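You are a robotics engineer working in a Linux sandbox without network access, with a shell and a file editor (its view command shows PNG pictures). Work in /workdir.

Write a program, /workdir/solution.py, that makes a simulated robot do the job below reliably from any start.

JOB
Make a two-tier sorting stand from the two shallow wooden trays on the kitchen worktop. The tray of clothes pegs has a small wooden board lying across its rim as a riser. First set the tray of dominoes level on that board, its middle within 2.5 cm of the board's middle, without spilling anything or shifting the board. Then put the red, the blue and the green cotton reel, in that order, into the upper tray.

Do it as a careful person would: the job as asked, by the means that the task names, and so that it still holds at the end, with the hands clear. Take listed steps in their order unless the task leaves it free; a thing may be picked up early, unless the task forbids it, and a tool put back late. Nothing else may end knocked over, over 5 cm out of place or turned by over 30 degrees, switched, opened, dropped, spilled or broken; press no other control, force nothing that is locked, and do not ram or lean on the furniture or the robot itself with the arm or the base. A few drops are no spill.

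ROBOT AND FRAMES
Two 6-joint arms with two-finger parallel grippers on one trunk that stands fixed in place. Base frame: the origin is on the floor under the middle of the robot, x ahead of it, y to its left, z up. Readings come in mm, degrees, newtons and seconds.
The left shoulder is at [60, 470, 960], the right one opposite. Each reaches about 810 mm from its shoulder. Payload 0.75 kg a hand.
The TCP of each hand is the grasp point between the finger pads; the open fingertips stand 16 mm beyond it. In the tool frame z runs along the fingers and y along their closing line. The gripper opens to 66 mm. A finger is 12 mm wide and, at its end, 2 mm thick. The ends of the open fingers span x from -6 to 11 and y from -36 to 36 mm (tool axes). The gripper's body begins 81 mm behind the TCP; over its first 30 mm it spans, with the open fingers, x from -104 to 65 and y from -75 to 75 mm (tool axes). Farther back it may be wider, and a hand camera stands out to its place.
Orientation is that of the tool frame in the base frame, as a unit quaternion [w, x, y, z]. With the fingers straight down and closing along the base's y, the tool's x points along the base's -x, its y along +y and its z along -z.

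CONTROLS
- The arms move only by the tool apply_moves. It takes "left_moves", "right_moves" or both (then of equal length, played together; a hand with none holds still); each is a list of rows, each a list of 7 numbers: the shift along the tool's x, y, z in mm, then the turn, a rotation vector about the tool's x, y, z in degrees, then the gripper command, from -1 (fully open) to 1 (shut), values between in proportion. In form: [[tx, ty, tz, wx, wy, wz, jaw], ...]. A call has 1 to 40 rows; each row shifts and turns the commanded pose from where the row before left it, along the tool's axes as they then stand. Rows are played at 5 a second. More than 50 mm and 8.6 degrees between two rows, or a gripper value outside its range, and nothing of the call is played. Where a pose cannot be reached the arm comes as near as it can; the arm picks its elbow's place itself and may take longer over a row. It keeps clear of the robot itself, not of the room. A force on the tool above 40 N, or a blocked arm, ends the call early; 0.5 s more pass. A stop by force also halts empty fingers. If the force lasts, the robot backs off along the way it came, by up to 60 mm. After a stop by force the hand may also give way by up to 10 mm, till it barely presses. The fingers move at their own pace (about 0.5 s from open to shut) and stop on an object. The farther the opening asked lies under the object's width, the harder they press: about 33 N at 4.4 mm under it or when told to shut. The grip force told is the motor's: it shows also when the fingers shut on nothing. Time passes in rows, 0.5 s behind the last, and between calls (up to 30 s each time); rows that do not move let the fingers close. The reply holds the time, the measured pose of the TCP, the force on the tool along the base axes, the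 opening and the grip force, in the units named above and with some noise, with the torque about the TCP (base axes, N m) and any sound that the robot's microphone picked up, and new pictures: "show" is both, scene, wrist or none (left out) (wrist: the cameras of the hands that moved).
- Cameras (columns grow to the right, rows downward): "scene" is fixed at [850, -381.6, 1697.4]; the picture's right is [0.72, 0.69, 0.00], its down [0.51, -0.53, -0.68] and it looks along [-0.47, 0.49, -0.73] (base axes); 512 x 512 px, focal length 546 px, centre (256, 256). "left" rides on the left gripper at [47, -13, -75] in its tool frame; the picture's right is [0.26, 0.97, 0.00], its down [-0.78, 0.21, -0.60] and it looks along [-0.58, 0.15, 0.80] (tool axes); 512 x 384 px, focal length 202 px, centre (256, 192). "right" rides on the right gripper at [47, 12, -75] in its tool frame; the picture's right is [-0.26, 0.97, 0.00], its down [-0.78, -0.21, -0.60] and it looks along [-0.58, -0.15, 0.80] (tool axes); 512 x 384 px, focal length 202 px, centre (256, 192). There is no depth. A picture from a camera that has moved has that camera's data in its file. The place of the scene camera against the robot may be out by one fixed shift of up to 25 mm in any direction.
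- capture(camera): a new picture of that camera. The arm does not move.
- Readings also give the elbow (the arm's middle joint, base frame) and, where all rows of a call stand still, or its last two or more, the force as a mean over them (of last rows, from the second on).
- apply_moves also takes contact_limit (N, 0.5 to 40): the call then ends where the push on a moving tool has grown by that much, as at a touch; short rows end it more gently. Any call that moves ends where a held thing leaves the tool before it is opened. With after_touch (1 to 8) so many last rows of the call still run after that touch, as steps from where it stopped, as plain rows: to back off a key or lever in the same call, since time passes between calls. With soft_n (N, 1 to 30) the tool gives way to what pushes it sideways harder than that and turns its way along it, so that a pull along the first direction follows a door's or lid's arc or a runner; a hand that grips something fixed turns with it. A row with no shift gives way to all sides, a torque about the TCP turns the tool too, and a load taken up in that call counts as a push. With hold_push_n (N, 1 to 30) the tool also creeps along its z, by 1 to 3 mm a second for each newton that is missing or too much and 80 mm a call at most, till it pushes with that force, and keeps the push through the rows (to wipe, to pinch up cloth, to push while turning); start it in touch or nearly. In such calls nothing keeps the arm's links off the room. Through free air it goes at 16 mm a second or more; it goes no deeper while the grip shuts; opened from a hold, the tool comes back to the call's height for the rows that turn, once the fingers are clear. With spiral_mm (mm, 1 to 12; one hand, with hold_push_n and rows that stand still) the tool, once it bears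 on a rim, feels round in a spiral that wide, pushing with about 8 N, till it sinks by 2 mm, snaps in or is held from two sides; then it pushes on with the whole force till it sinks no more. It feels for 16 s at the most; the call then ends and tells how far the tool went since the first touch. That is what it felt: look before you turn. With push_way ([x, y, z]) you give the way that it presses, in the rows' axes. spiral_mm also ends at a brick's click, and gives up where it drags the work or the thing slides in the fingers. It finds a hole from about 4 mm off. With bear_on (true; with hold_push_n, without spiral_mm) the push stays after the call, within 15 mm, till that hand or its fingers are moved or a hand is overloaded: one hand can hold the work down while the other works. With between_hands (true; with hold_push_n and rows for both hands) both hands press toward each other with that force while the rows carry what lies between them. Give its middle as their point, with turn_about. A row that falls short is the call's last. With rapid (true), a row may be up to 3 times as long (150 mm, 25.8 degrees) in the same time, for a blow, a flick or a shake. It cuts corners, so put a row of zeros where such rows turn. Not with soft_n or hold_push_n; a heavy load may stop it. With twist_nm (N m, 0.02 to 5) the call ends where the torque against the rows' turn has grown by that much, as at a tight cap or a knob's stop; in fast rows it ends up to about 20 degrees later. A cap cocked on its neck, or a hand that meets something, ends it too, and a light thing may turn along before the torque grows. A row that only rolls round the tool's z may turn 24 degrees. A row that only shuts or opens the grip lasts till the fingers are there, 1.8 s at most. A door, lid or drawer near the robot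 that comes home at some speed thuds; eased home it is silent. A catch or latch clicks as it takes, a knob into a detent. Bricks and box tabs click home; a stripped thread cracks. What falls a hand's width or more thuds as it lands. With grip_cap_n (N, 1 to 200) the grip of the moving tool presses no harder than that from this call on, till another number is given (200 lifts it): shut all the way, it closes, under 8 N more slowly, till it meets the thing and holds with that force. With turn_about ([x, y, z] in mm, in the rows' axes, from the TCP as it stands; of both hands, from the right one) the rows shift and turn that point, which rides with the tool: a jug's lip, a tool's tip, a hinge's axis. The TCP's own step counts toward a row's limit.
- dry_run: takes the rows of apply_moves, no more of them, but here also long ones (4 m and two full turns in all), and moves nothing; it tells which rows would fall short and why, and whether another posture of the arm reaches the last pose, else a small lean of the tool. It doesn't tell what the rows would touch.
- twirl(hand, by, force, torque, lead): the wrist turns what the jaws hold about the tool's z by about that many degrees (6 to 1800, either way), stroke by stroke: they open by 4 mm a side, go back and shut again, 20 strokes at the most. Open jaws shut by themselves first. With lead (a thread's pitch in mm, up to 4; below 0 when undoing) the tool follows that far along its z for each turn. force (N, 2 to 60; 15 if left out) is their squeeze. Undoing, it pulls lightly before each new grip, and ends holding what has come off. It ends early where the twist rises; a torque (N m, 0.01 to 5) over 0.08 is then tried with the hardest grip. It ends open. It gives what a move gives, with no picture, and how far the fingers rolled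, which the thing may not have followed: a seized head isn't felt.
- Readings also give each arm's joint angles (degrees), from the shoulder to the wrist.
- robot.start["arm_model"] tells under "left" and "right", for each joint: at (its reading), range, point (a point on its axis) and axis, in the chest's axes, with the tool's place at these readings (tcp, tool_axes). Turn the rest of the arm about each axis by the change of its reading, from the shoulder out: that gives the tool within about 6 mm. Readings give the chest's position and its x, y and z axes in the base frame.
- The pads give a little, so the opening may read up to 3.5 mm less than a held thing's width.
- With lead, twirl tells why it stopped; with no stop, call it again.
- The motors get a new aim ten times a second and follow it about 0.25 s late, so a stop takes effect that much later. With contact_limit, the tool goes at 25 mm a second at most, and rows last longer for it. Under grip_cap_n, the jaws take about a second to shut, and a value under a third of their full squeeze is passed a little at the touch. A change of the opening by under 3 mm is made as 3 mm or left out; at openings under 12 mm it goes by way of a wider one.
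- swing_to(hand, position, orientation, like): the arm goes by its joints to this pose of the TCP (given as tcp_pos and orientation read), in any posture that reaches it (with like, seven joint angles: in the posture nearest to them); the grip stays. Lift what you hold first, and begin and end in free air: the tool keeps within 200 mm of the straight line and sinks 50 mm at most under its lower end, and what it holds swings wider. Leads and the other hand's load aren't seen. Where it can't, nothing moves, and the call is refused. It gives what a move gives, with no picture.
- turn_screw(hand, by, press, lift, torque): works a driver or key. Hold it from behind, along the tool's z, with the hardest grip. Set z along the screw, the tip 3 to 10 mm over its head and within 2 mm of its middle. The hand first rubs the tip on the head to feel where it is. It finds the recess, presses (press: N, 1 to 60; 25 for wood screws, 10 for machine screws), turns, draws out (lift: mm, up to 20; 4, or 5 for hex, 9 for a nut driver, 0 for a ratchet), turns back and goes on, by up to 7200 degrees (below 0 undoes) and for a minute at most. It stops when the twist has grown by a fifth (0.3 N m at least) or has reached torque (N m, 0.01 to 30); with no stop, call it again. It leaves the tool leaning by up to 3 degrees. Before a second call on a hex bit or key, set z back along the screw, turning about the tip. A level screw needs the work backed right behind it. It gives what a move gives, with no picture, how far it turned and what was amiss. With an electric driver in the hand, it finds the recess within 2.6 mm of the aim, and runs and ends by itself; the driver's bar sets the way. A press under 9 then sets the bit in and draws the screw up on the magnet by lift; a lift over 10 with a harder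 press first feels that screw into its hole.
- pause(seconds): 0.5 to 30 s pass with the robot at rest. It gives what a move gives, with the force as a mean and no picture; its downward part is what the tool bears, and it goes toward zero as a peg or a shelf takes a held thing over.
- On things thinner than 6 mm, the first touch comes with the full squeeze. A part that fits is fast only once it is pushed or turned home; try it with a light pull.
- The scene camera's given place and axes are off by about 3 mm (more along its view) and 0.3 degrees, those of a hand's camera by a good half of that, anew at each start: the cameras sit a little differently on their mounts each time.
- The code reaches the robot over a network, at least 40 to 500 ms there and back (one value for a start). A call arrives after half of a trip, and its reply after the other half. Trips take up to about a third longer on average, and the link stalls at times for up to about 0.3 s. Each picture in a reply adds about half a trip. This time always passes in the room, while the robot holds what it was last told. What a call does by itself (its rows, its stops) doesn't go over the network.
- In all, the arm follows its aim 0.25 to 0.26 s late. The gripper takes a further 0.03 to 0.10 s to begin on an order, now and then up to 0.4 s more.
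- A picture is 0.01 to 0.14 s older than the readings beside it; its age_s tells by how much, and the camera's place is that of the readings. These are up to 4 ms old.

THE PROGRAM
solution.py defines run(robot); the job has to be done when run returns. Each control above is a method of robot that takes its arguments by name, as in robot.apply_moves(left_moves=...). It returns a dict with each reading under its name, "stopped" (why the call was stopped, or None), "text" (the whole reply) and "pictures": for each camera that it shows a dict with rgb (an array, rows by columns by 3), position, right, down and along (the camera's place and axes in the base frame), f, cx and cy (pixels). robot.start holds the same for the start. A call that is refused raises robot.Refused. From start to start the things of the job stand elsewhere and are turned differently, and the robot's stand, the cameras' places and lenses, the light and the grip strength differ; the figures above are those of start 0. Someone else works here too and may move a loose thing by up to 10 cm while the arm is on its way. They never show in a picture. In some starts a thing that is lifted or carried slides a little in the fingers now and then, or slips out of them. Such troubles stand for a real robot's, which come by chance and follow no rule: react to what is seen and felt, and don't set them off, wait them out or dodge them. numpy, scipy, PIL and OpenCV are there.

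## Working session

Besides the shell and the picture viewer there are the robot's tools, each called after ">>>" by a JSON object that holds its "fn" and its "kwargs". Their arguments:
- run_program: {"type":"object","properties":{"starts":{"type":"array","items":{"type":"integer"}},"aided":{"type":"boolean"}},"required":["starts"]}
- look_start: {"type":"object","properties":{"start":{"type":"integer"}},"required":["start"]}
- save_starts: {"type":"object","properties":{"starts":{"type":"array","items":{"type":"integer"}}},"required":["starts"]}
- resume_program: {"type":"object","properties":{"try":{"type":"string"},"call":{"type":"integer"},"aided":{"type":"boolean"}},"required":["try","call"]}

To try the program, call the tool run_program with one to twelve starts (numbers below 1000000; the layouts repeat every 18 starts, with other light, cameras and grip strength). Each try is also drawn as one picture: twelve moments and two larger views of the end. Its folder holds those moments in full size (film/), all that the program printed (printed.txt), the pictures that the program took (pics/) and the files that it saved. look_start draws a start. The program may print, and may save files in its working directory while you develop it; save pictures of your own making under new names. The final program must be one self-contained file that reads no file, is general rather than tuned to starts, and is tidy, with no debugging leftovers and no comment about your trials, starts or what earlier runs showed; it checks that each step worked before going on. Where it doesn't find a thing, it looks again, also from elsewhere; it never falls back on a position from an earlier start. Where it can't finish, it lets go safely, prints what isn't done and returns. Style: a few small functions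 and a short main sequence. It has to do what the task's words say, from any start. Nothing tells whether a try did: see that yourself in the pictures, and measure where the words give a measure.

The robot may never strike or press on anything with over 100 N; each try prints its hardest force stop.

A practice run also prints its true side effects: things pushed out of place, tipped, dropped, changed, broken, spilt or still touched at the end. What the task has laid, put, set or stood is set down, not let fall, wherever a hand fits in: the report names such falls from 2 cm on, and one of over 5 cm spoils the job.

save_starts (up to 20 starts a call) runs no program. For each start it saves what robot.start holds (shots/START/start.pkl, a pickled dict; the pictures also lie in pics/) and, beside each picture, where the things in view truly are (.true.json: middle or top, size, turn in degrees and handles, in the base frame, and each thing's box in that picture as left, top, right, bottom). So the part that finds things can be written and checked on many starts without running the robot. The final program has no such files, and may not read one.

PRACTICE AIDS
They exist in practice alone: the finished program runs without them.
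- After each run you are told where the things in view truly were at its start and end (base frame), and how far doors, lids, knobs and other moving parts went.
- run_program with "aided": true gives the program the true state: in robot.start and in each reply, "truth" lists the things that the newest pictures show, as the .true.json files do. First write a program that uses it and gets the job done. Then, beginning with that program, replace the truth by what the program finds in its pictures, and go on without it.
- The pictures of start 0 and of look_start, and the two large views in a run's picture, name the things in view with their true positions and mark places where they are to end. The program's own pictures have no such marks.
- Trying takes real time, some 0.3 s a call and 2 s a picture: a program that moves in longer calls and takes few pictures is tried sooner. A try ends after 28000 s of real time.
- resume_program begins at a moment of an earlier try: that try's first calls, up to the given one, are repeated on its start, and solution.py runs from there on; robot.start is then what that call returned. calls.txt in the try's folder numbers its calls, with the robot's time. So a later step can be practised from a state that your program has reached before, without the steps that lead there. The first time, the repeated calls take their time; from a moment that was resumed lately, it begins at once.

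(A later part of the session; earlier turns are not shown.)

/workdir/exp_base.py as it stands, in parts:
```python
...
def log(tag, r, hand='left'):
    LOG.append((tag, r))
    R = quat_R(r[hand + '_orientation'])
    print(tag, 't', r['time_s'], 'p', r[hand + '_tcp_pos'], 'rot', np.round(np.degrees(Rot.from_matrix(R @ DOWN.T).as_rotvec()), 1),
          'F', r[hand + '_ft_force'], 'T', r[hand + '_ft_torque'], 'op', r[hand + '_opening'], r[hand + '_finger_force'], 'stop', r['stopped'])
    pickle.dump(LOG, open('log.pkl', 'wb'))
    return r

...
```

View /workdir/dbg/a.png

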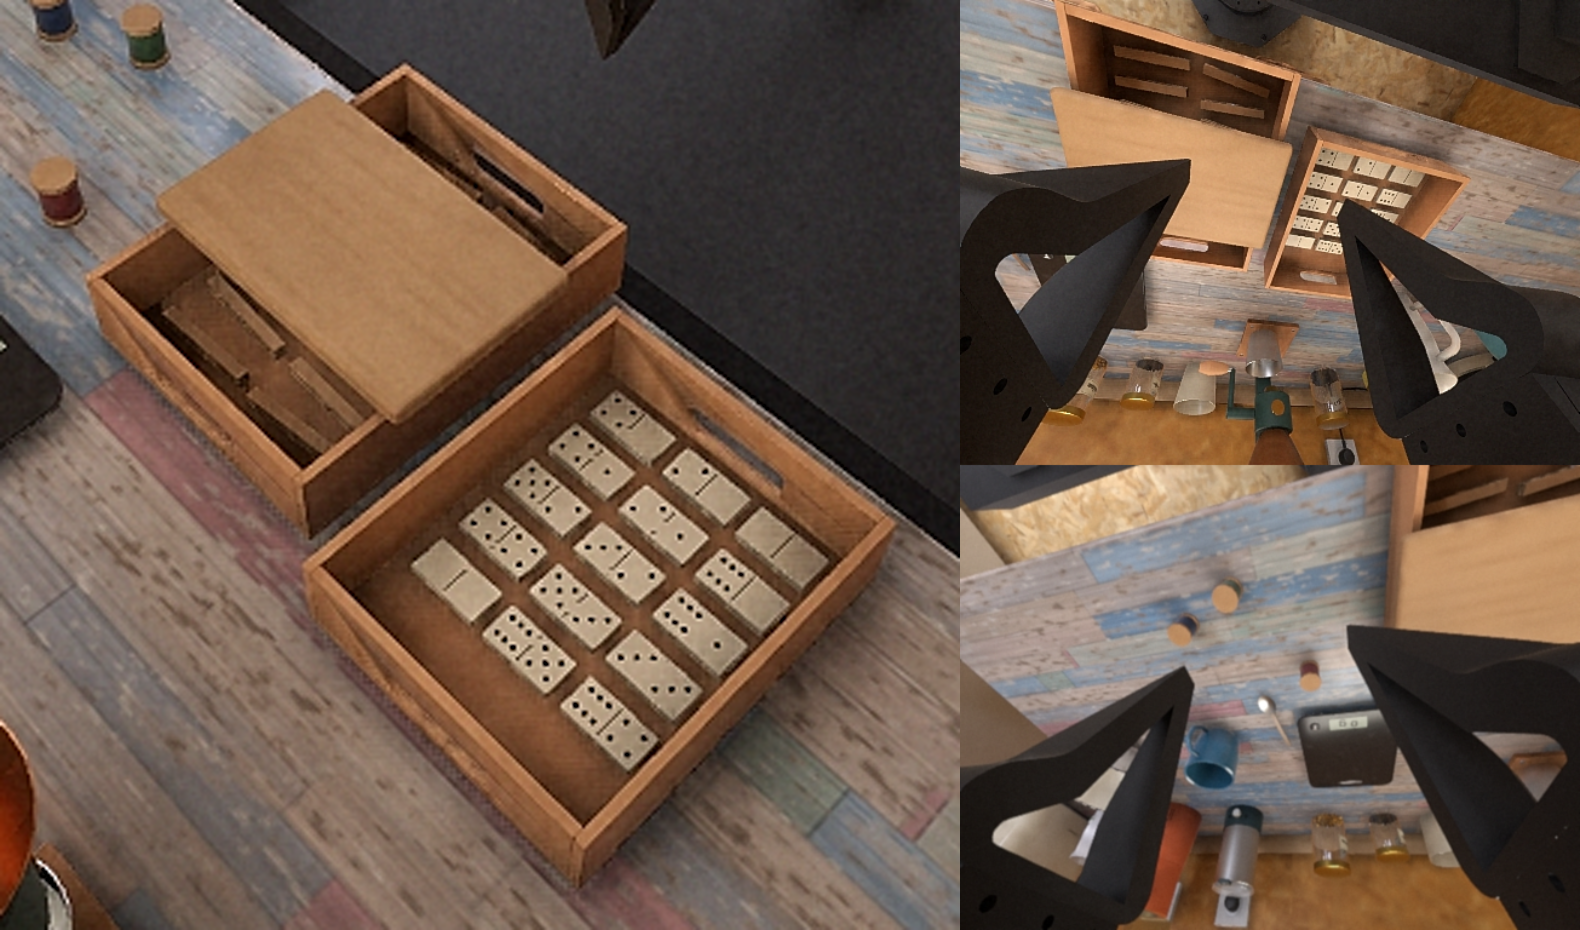

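>>> {"fn": "run_program", "kwargs": {"starts": [3], "aided": true}}

```text
start 3: the program ran to its end; ended at 25 s after 14 calls; force stops 0; side effects: domino box is still touched; picture: runs/002_start3/film.png
truly, at the start (base frame, mm): domino box middle [356.0, 290.0, 935.0], turned -90.0 degrees; bare bread board middle [370.0, -30.0, 973.0], turned -90.0 degrees; cotton reel middle [421.0, -305.0, 924.0], turned 73.0 degrees; cotton reel middle [408.0, -217.0, 924.0], turned 57.0 degrees; cotton reel middle [340.0, -236.0, 924.0], turned 65.0 degrees; clothes peg middle [264.0, 12.0, 916.0], turned -95.0 degrees; clothes peg middle [292.0, 12.0, 916.0], turned -85.0 degrees; clothes peg middle [319.0, 13.0, 916.0], turned -96.0 degrees; clothes peg middle [290.0, -75.0, 916.0], turned -86.0 degrees; clothes peg middle [319.0, -75.0, 916.0], turned -94.0 degrees; clothes peg middle [264.0, -73.0, 916.0], turned -86.0 degrees; 0-4 domino middle [265.0, 235.0, 914.0], turned -90.0 degrees; 1-4 domino middle [299.0, 234.0, 914.0], turned -90.0 degrees; 2-5 domino middle [335.0, 233.0, 914.0], turned -90.0 degrees; peg box middle [370.0, -30.0, 935.0], turned -90.0 degrees; 4-4 domino middle [371.0, 234.0, 914.0], turned -90.0 degrees
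truly, at the end (base frame, mm): domino box middle [362.0, 291.0, 1025.0], turned -88.0 degrees; bare bread board middle [370.0, -30.0, 973.0], turned -90.0 degrees; cotton reel middle [421.0, -305.0, 924.0], turned 73.0 degrees; cotton reel middle [408.0, -217.0, 924.0], turned 57.0 degrees; cotton reel middle [340.0, -236.0, 924.0], turned 65.0 degrees; 1-6 domino middle [339.0, 349.0, 1012.0], turned -88.0 degrees; 3-3 domino middle [375.0, 350.0, 1012.0], turned -88.0 degrees; 0-6 domino middle [304.0, 348.0, 1011.0], turned -88.0 degrees; 4-6 domino middle [411.0, 352.0, 1013.0], turned -88.0 degrees; 0-0 domino middle [268.0, 346.0, 1011.0], turned -88.0 degrees; 3-5 domino middle [378.0, 295.0, 1005.0], turned -88.0 degrees; 2-3 domino middle [342.0, 293.0, 1004.0], turned -88.0 degrees; 1-2 domino middle [307.0, 293.0, 1004.0], turned -88.0 degrees; 5-6 domino middle [414.0, 296.0, 1005.0], turned -88.0 degrees; 0-2 domino middle [271.0, 292.0, 1004.0], turned -88.0 degrees; 4-4 domino middle [379.0, 239.0, 998.0], turned -88.0 degrees
]}, {'name': 'cotton reel', 'centre': [340.0, -236.0, 924.0], 'size': [30.0, 30.0, 38.0], 'yaw': 65.0, 'tilt': 0, 'foot_top_z': [905.0, 943.0]}, {'name': '1-6 domino', 'centre': [339.0, 349.0, 1012.0], 'size': [48.0, 24.0, 8.0], 'yaw': -88.0, 'tilt': 8, 'foot_top_z': [1005.0, 1019.0]}, {'name': '3-3 domino', 'centre': [375.0, 350.0, 1012.0], 'size': [48.0, 24.0, 8.0], 'yaw': -88.0, 'tilt': 8, 'foot_top_z': [1005.0, 1019.0]}, {'name': '0-6 domino', 'centre': [304.0, 348.0, 1011.0], 'size': [48.0, 24.0, 8.0], 'yaw': -88.0, 'tilt': 8, 'foot_top_z': [1004.0, 1019.0]}, {'name': '4-6 domino', 'centre': [411.0, 352.0, 1013.0], 'size': [48.0, 24.0, 8.0], 'yaw': -88.0, 'tilt': 8, 'foot_top_z': [1005.0, 1020.0]}, {'name': '0-0 domino', 'centre':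 [268.0, 346.0, 1011.0], 'size': [48.0, 24.0, 8.0], 'yaw': -88.0, 'tilt': 8, 'foot_top_z': [1004.0, 1018.0]}, {'name': '3-5 domino', 'centre': [378.0, 295.0, 1005.0], 'size': [48.0, 24.0, 8.0], 'yaw': -88.0, 'tilt': 8, 'foot_top_z': [998.0, 1012.0]}, {'name': '2-3 domino', 'centre': [342.0, 293.0, 1004.0], 'size': [48.0, 24.0, 8.0], 'yaw': -88.0, 'tilt': 8, 'foot_top_z': [997.0, 1012.0]}, {'name': '1-2 domino', 'centre': [307.0, 293.0, 1004.0], 'size': [48.0, 24.0, 8.0], 'yaw': -88.0, 'tilt': 8, 'foot_top_z': [997.0, 1011.0]}, {'name': '5-6 domino', 'centre': [414.0, 296.0, 1005.0], 'size': [48.0, 24.0, 8.0], 'yaw': -88.0, 'tilt': 8, 'foot_top_z': [998.0, 1013.0]}, {'name': '0-2 domino', 'centre': [271.0, 292.0, 1004.0], 'size': [48.0, 24.0, 8.0], 'yaw': -88.0, 'tilt': 8, 'foot_top_z': [996.0, 1011.0]}, {'name': '4-4 domino', 'centre': [379.0, 239.0, 998.0], 'size': [48.0, 24.0, 8.0], 'yaw': -88.0, 'tilt': 8, 'foot_top_z': [990.0, 1005.0]}], 'pictures': {}}
start [([356.0, 290.0, 935.0], -90.0, 0)]
zero [([356.0, 290.0, 935.0], -90.0, 0)]
zero [([356.0, 290.0, 935.0], -90.0, 0)]
swing [([356.0, 290.0, 935.0], -90.0, 0)]
look cmd [ 296.  340. 1105.] [([356.0, 290.0, 935.0], -90.0, 0)]
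pre cmd [ 326.  386. 1035.] [([356.0, 290.0, 935.0], -90.0, 0)]
pre2 cmd [356. 386. 995.] [([356.0, 290.0, 935.0], -90.0, 0)]
down cmd [356. 386. 950.] [([356.0, 290.0, 935.0], -90.0, 0)]
grip cmd [356. 386. 950.] [([356.0, 287.0, 935.0], -90.0, 0)]
lift cmd [356. 386. 970.] [([353.0, 290.0, 938.0], -89.0, 2)]
lift cmd [ 356.  386. 1000.] [([356.0, 292.0, 953.0], -88.0, 8)]
lift cmd [ 356.  386. 1070.] [([361.0, 291.0, 1022.0], -88.0, 8)]
pause [([362.0, 291.0, 1025.0], -88.0, 8)]
hold cmd [ 356.  386. 1070.] [([362.0, 291.0, 1025.0], -88.0, 8)]
```

```bash
cd /workdir; ls runs/002_start3 runs/002_start3/pics; cut -c1-420 runs/002_start3/printed.txt | head -48; cat runs/002_start3/calls.txt | cut -c1-150
```

```text
runs/002_start3:
calls.txt
film
film.png
log.pkl
pics
printed.txt
solution.py

runs/002_start3/pics:
000_left.json
000_left.png
000_right.json
000_right.png
000_scene.json
000_scene.png
004_left.json
004_left.png
004_scene.json
004_scene.png
005_left.json
005_left.png
005_scene.json
005_scene.png
006_left.json
006_left.png
006_scene.json
006_scene.png
007_left.json
007_left.png
007_scene.json
007_scene.png
008_left.json
008_left.png
008_scene.json
008_scene.png
009_left.json
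009_left.png
009_scene.json
009_scene.png
010_left.json
010_left.png
010_scene.json
010_scene.png
011_left.json
011_left.png
011_scene.json
011_scene.png
014_left.json
014_left.png
014_scene.json
014_scene.png
start t 0.0 p [270.4, 105.9, 1151.3] rot [ 0.6  0.3 -0.1] F [0.8, 1.0, 0.0] T [0.04, 0.01, 0.02] op 66.0 0.0 stop None
<class 'list'> [{'name': 'domino box', 'centre': [356.0, 290.0, 935.0], 'size': [200.0, 240.0, 60.0], 'yaw': -90.0, 'tilt': 0, 'foot_top_z': [905.0, 965.0], 'handles': [[240.0, 290.0, 953.0], [473.0, 290.0, 953.0]]}, {'name': 'bare bread board', 'centre': [370.0, -30.0, 973.0], 'size': [220.0, 140.0, 16.0], 'yaw': -90.0, 'tilt': 0, 'foot_top_z': [965.0, 981.0]}, {'name': 'cotton reel', 'centre': [421.0, -305.0, 924.0
zero t 1.2 p [270.0, 106.6, 1151.6] rot [0.7 0.5 0. ] F [-5.2, 10.4, -10.8] T [-0.28, -0.11, 0.0] op 66.0 0.1 stop None
time_s: 1.2
left_tcp_pos: [270.0, 106.6, 1151.6]
left_orientation: [-0.004, 0.0, 1.0, 0.006]
left_ft_force: [-5.2, 10.4, -10.8]
left_mean force: [-5.55, 10.23, -10.17]
left_ft_torque: [-0.28, -0.11, 0.0]
left_opening: 66.0
left_finger_force: 0.1
left_joint angles: [60.0, 18.1, 0.0, 47.4, 0.0, 115.4, 59.9]
left_elbow: [135.0, 340.1, 1227.0]
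right_tcp_pos: [298.8, -190.2, 1152.8]
right_orientation: [-0.002, 0.001, 1.0, -0.003]
right_ft_force: [3.8, 6.1, 7.8]
right_mean force: [3.64, 5.26, 6.18]
right_ft_torque: [-0.31, 0.13, -0.04]
right_opening: 66.0
right_finger_force: 0.0
right_joint angles: [49.5, 5.1, 0.0, 65.6, 0.0, 109.7, 49.5]
right_elbow: [116.2, -403.9, 1253.2]
left joints allow a turn about the tool's z of: [230.0, -110.0]
chest position: [-0.2, -0.1, 960.2]
chest axes: [[1.0, 0.0, 0.0], [0.0, 1.0, 0.0], [0.0, 0.0, 1.0]]
dict_keys(['stopped', 'text', 'time_s', 'left_tcp_pos', 'left_orientation', 'left_ft_force', 'left_mean force', 'left_ft_torque', 'left_opening', 'left_finger_force', 'left_joint angles', 'left_elbow', 'right_tcp_pos', 'right_orientation', 'right_ft_force', 'right_mean force', 'right_ft_torque', 'right_opening', 'right_finger_force', 'right_joint angles', 'right_elbow', "left joints allow a turn about the tool's z of
zero t 2.3 p [270.0, 106.6, 1151.7] rot [ 0.7  0.5 -0.1] F [-5.4, 10.0, -9.4] T [-0.26, -0.08, 0.01] op 66.0 0.0 stop None
swing t 4.1 p [298.8, 337.1, 1099.0] rot [ 0.6  1.  -0.1] F [11.5, -8.3, 8.9] T [0.16, 0.24, 0.04] op 66.0 0.0 stop None
look cmd [ 296.  340. 1105.] t 4.9 p [299.0, 337.5, 1098.5] rot [ 0.6  1.1 -0.1] F [11.2, -8.2, 8.2] T [0.18, 0.26, 0.05] op 66.0 0.1 stop None
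pre cmd [ 326.  386. 1035.] t 6.3 p [324.9, 382.2, 1030.5] rot [  0.5 -18.4  -0.1] F [11.1, -5.8, 4.8] T [0.01, 0.24, 0.08] op 66.0 0.0 stop None
pre2 cmd [356. 386. 995.] t 7.3 p [353.6, 384.1, 997.1] rot [  0.2 -19.9   0. ] F [1.1, -1.6, 6.9] T [0.13, 0.22, 0.06] op 66.0 0.1 stop None
down cmd [356. 386. 950.] t 9.0 p [354.3, 385.3, 951.3] rot [  0.1 -19.9  -0.2] F [0.6, 0.0, 8.2] T [0.06, 0.33, 0.05] op 66.0 0.2 stop None
grip cmd [356. 386. 950.] t 11.0 p [354.1, 386.2, 950.1] rot [  0.3 -19.8  -0.9] F [1.8, 0.8, 9.9] T [0.31, 0.52, -0.08] op 6.6 33.2 stop None
lift cmd [356. 386. 970.] t 13.0 p [350.3, 387.7, 955.8] rot [  1.2 -17.5  -0.9] F [-1.2, -1.4, -14.4] T [0.3, -0.45, -0.05] op 6.6 33.6 stop None
lift cmd [ 356.  386. 1000.] t 15.5 p [350.3, 388.6, 981.3] rot [  1.5 -16.9  -0.9] F [1.9, -0.8, -17.5] T [0.51, -0.32, -0.05] op 7.8 32.3 stop None
lift cmd [ 356.  386. 1070.] t 18.1 p [355.2, 386.9, 1050.8] rot [  1.6 -16.9  -0.9] F [1.5, -1.6, -16.7] T [0.55, -0.3, -0.06] op 7.8 32.9 stop None
pause t 23.8 p [355.8, 387.1, 1053.2] rot [  1.5 -17.2  -0.8] F [4.3, -2.4, -12.4] T [0.57, -0.23, 0.04] op 7.8 32.6 stop None
hold cmd [ 356.  386. 1070.] t 25.1 p [355.9, 387.1, 1053.6] rot [  1.4 -17.4  -0.8] F [4.5, -2.4, -11.2] T [0.55, -0.2, 0.03] op 7.8 32.7 stop None
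{'stopped': None, 'text': 'left hand would fall short: row 1, 2 (row 1: the arm is stretched; short by 52.0 mm and 0.0 degrees; no clear posture reaches the last pose from here)', 'left hand would fall short': 'row 1, 2 (row 1: the arm is stretched; short by 52.0 mm and 0.0 degrees; no clear posture reaches the last pose from here)', 'truth': [{'name': 'domino box', 'centre': [362.0, 291.0, 1025.0], 'size': [200.0, 2
start [([356.0, 290.0, 935.0], -90.0, 0)]
zero [([356.0, 290.0, 935.0], -90.0, 0)]
zero [([356.0, 290.0, 935.0], -90.0, 0)]
swing [([356.0, 290.0, 935.0], -90.0, 0)]
look cmd [ 296.  340. 1105.] [([356.0, 290.0, 935.0], -90.0, 0)]
pre cmd [ 326.  386. 1035.] [([356.0, 290.0, 935.0], -90.0, 0)]
pre2 cmd [356. 386. 995.] [([356.0, 290.0, 935.0], -90.0, 0)]
down cmd [356. 386. 950.] [([356.0, 290.0, 935.0], -90.0, 0)]
grip cmd [356. 386. 950.] [([356.0, 287.0, 935.0], -90.0, 0)]
1 1.2 s apply_moves
2 2.3 s apply_moves
3 4.1 s swing_to
4 4.9 s apply_moves
5 6.3 s apply_moves
6 7.3 s apply_moves
7 9.0 s apply_moves
8 11.0 s apply_moves
9 13.0 s apply_moves
10 15.5 s apply_moves
11 18.1 s apply_moves
12 23.8 s pause
13 25.1 s apply_moves
14 25.3 s dry_run
```

View /workdir/runs/002_start3/film.png

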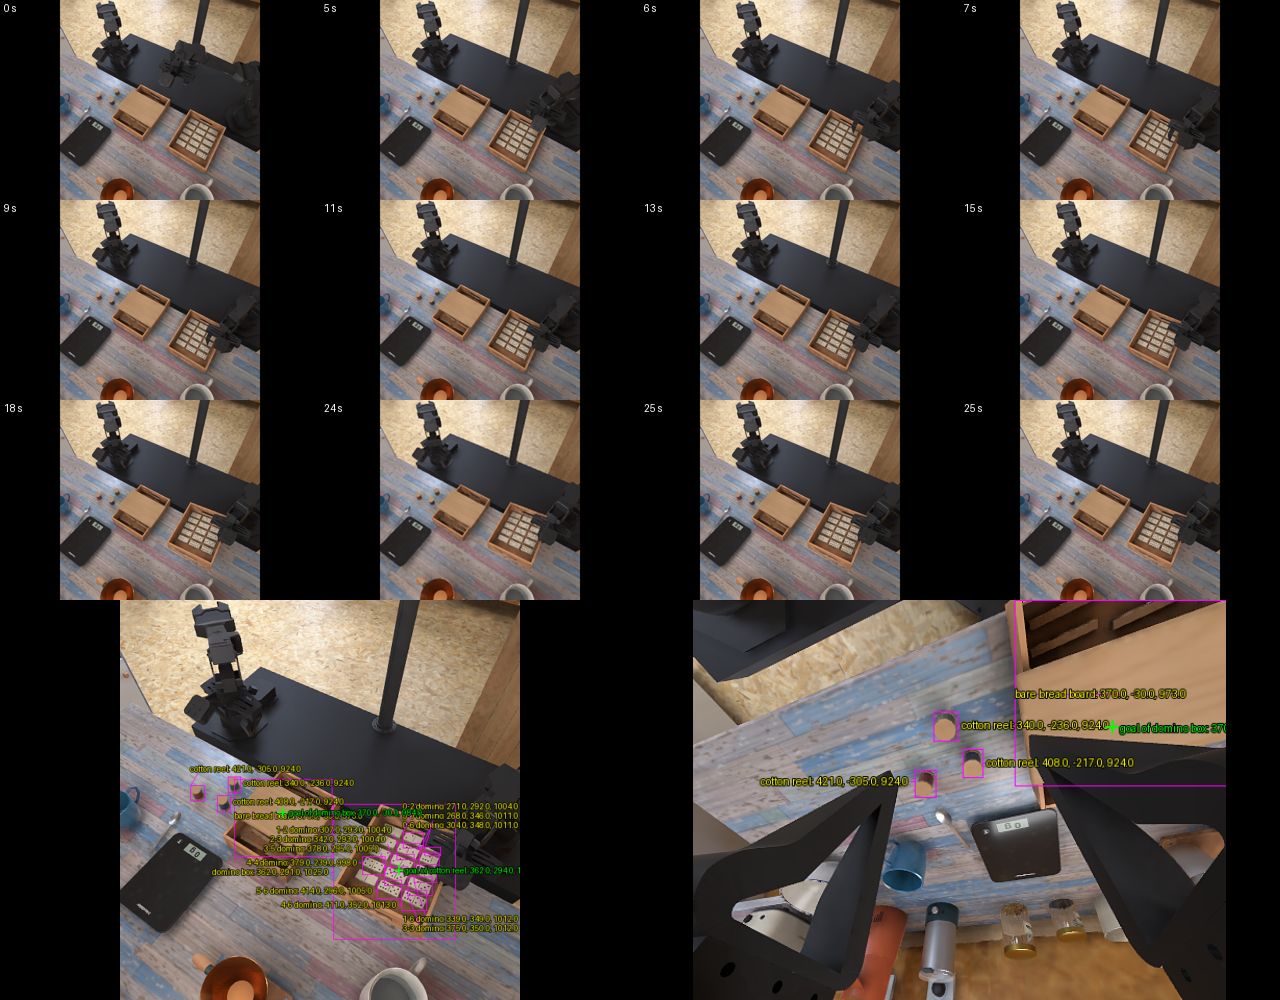

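```bash
cd /workdir; cat > mont.py <<'EOF'
import sys, numpy as np
from PIL import Image
def mont(ims, cols, out):
    ims=[np.array(Image.open(i).convert('RGB')) if isinstance(i,str) else i for i in ims]
    h=max(i.shape[0] for i in ims); w=max(i.shape[1] for i in ims)
    rows=-(-len(ims)//cols)
    M=np.zeros((rows*h,cols*w,3),np.uint8)
    for k,i in enumerate(ims):
        M[k//cols*h:k//cols*h+i.shape[0],k%cols*w:k%cols*w+i.shape[1]]=i
    Image.fromarray(M).save(out)
if __name__=='__main__':
    mont(sys.argv[3:],int(sys.argv[1]),sys.argv[2])
EOF
P=runs/002_start3/pics; python3 mont.py 3 dbg/a.png $P/004_left.png $P/005_left.png $P/006_left.png $P/007_left.png $P/008_left.png $P/011_left.png
```

```text
(no output)
```

View /workdir/dbg/a.png

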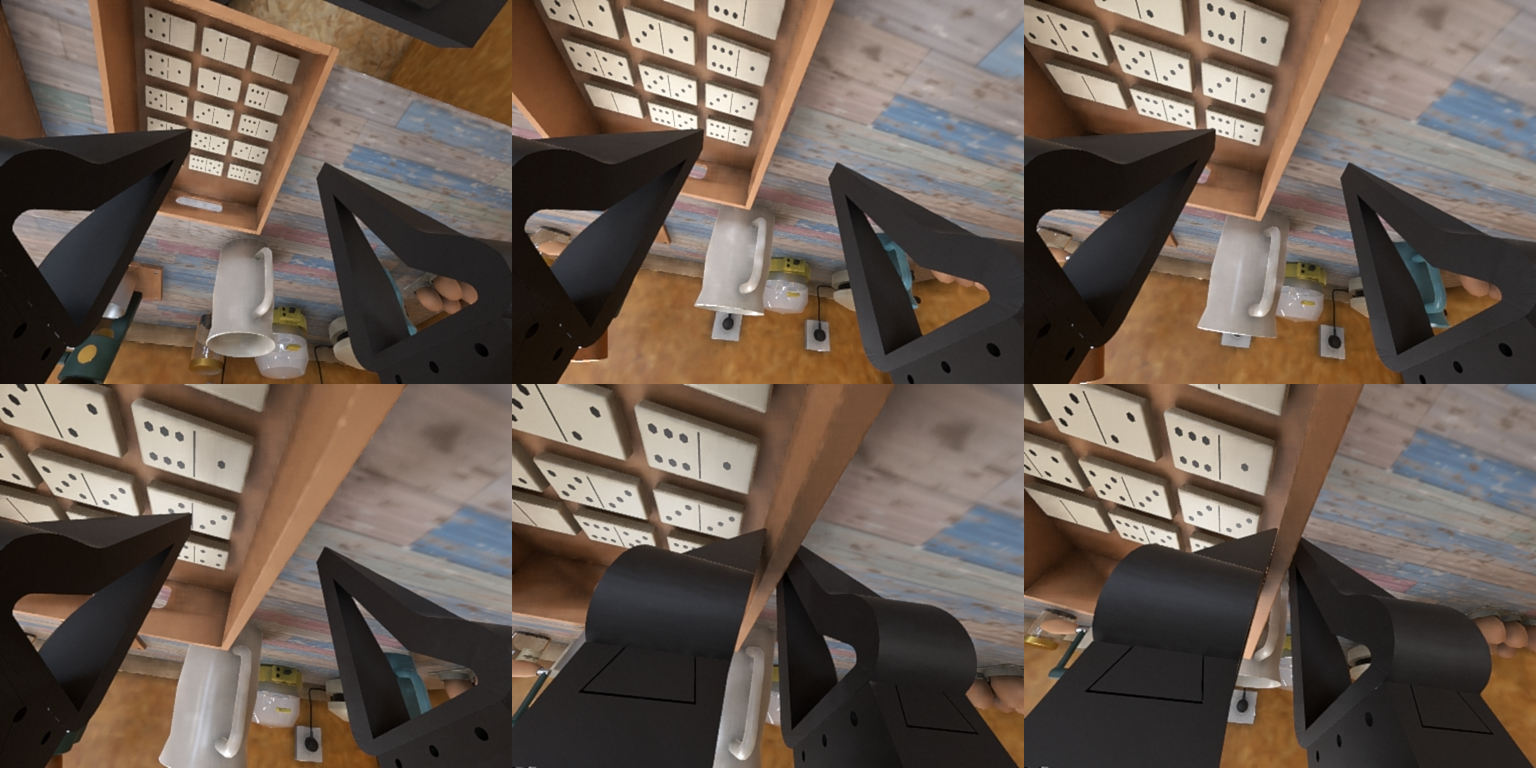

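```bash
cd /workdir; cat > top.py <<'EOF'
import pickle, json, numpy as np, cv2
from mont import mont
def proj(p,P):
    d=P-p['position']; z=d@p['along']
    return np.stack([p['cx']+p['f']*(d@p['right'])/z,p['cy']+p['f']*(d@p['down'])/z],-1)
ims=[]
for i in [0,11,17,8,10,16,4,15]:
    p=pickle.load(open(f'shots/{i}/start.pkl','rb'))['pictures']['scene']
    X,Y=np.meshgrid(np.arange(900,150,-2.),np.arange(750,-600,-2.),indexing='ij')
    uv=proj(p,np.stack([X,Y,0*X+905],-1)).astype(np.float32)
    im=cv2.remap(p['rgb'],uv[...,0]-.5,uv[...,1]-.5,cv2.INTER_LINEAR)
    for x in range(200,900,100): im[(900-x)//2,::4]=255; cv2.putText(im,str(x),(0,(900-x)//2),0,.4,(255,255,0))
    for y in range(-500,750,100): im[::4,(750-y)//2]=255; cv2.putText(im,str(y),((750-y)//2,10),0,.4,(255,255,0))
    cv2.putText(im,str(i),(30,360),0,1,(0,255,0),2)
    ims.append(im)
mont(ims,2,'dbg/a.png')
EOF
python3 top.py
```

```text
(no output)
```

View /workdir/dbg/a.png

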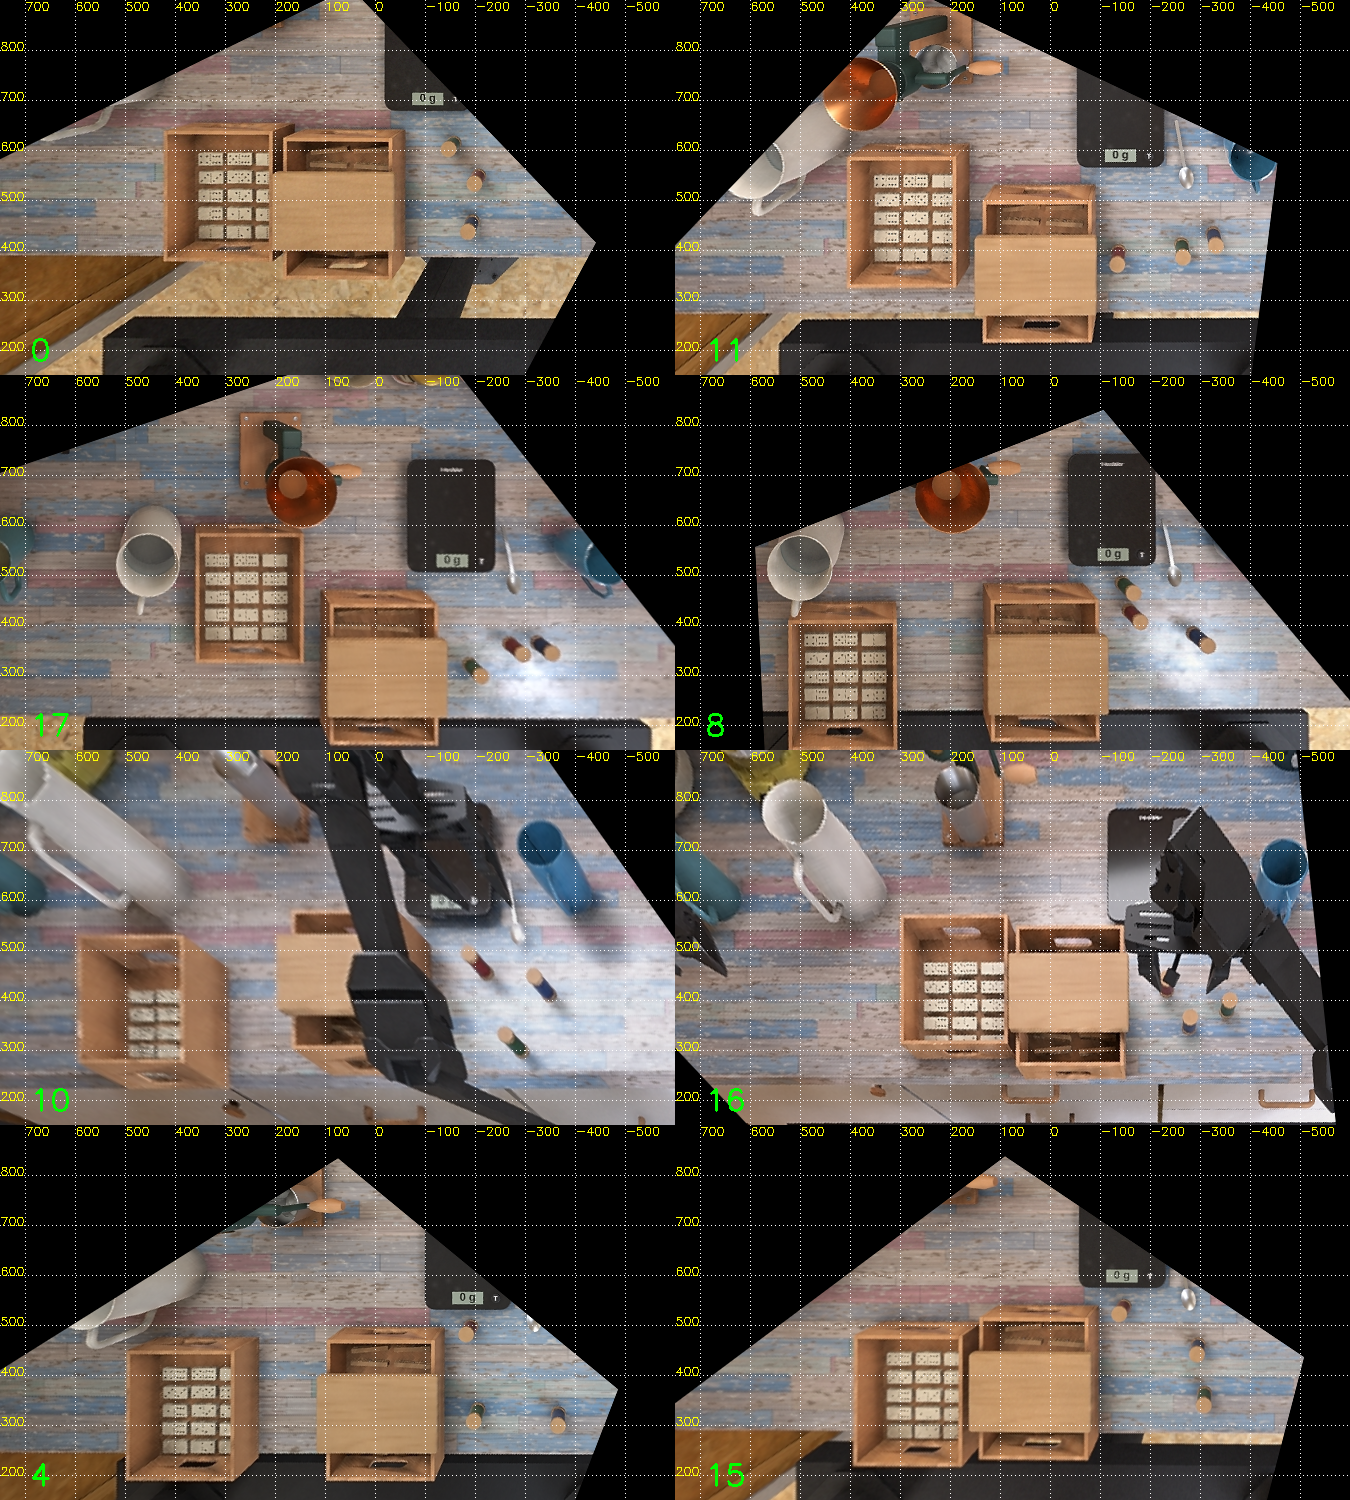

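```bash
cd /workdir; cat > ch.py <<'EOF'
import pickle, numpy as np, cv2
from mont import mont
ims=[]
for i,(a,b) in [(6,(190,130)),(10,(150,130)),(12,(170,70)),(17,(190,50))]:
    rgb=pickle.load(open(f'shots/{i}/start.pkl','rb'))['pictures']['scene']['rgb'][a:a+250,b:b+330]
    l=np.log(cv2.GaussianBlur(rgb.astype(np.float32),(0,0),.5)+12)
    o=l[...,0]-l[...,2]; y=l[...,1]-l[...,2]
    g=lambda x,lo,hi: np.repeat((np.clip((x-lo)/(hi-lo),0,1)*255).astype(np.uint8)[...,None],3,2)
    for im in [rgb,g(y,-.1,.6),g(l.mean(2),3.5,5.4)]:
        ims.append(cv2.resize(im,None,fx=1.5,fy=1.5,interpolation=cv2.INTER_CUBIC))
mont(ims,3,'dbg/a.png')
EOF
python3 ch.py
```

```text
(no output)
```

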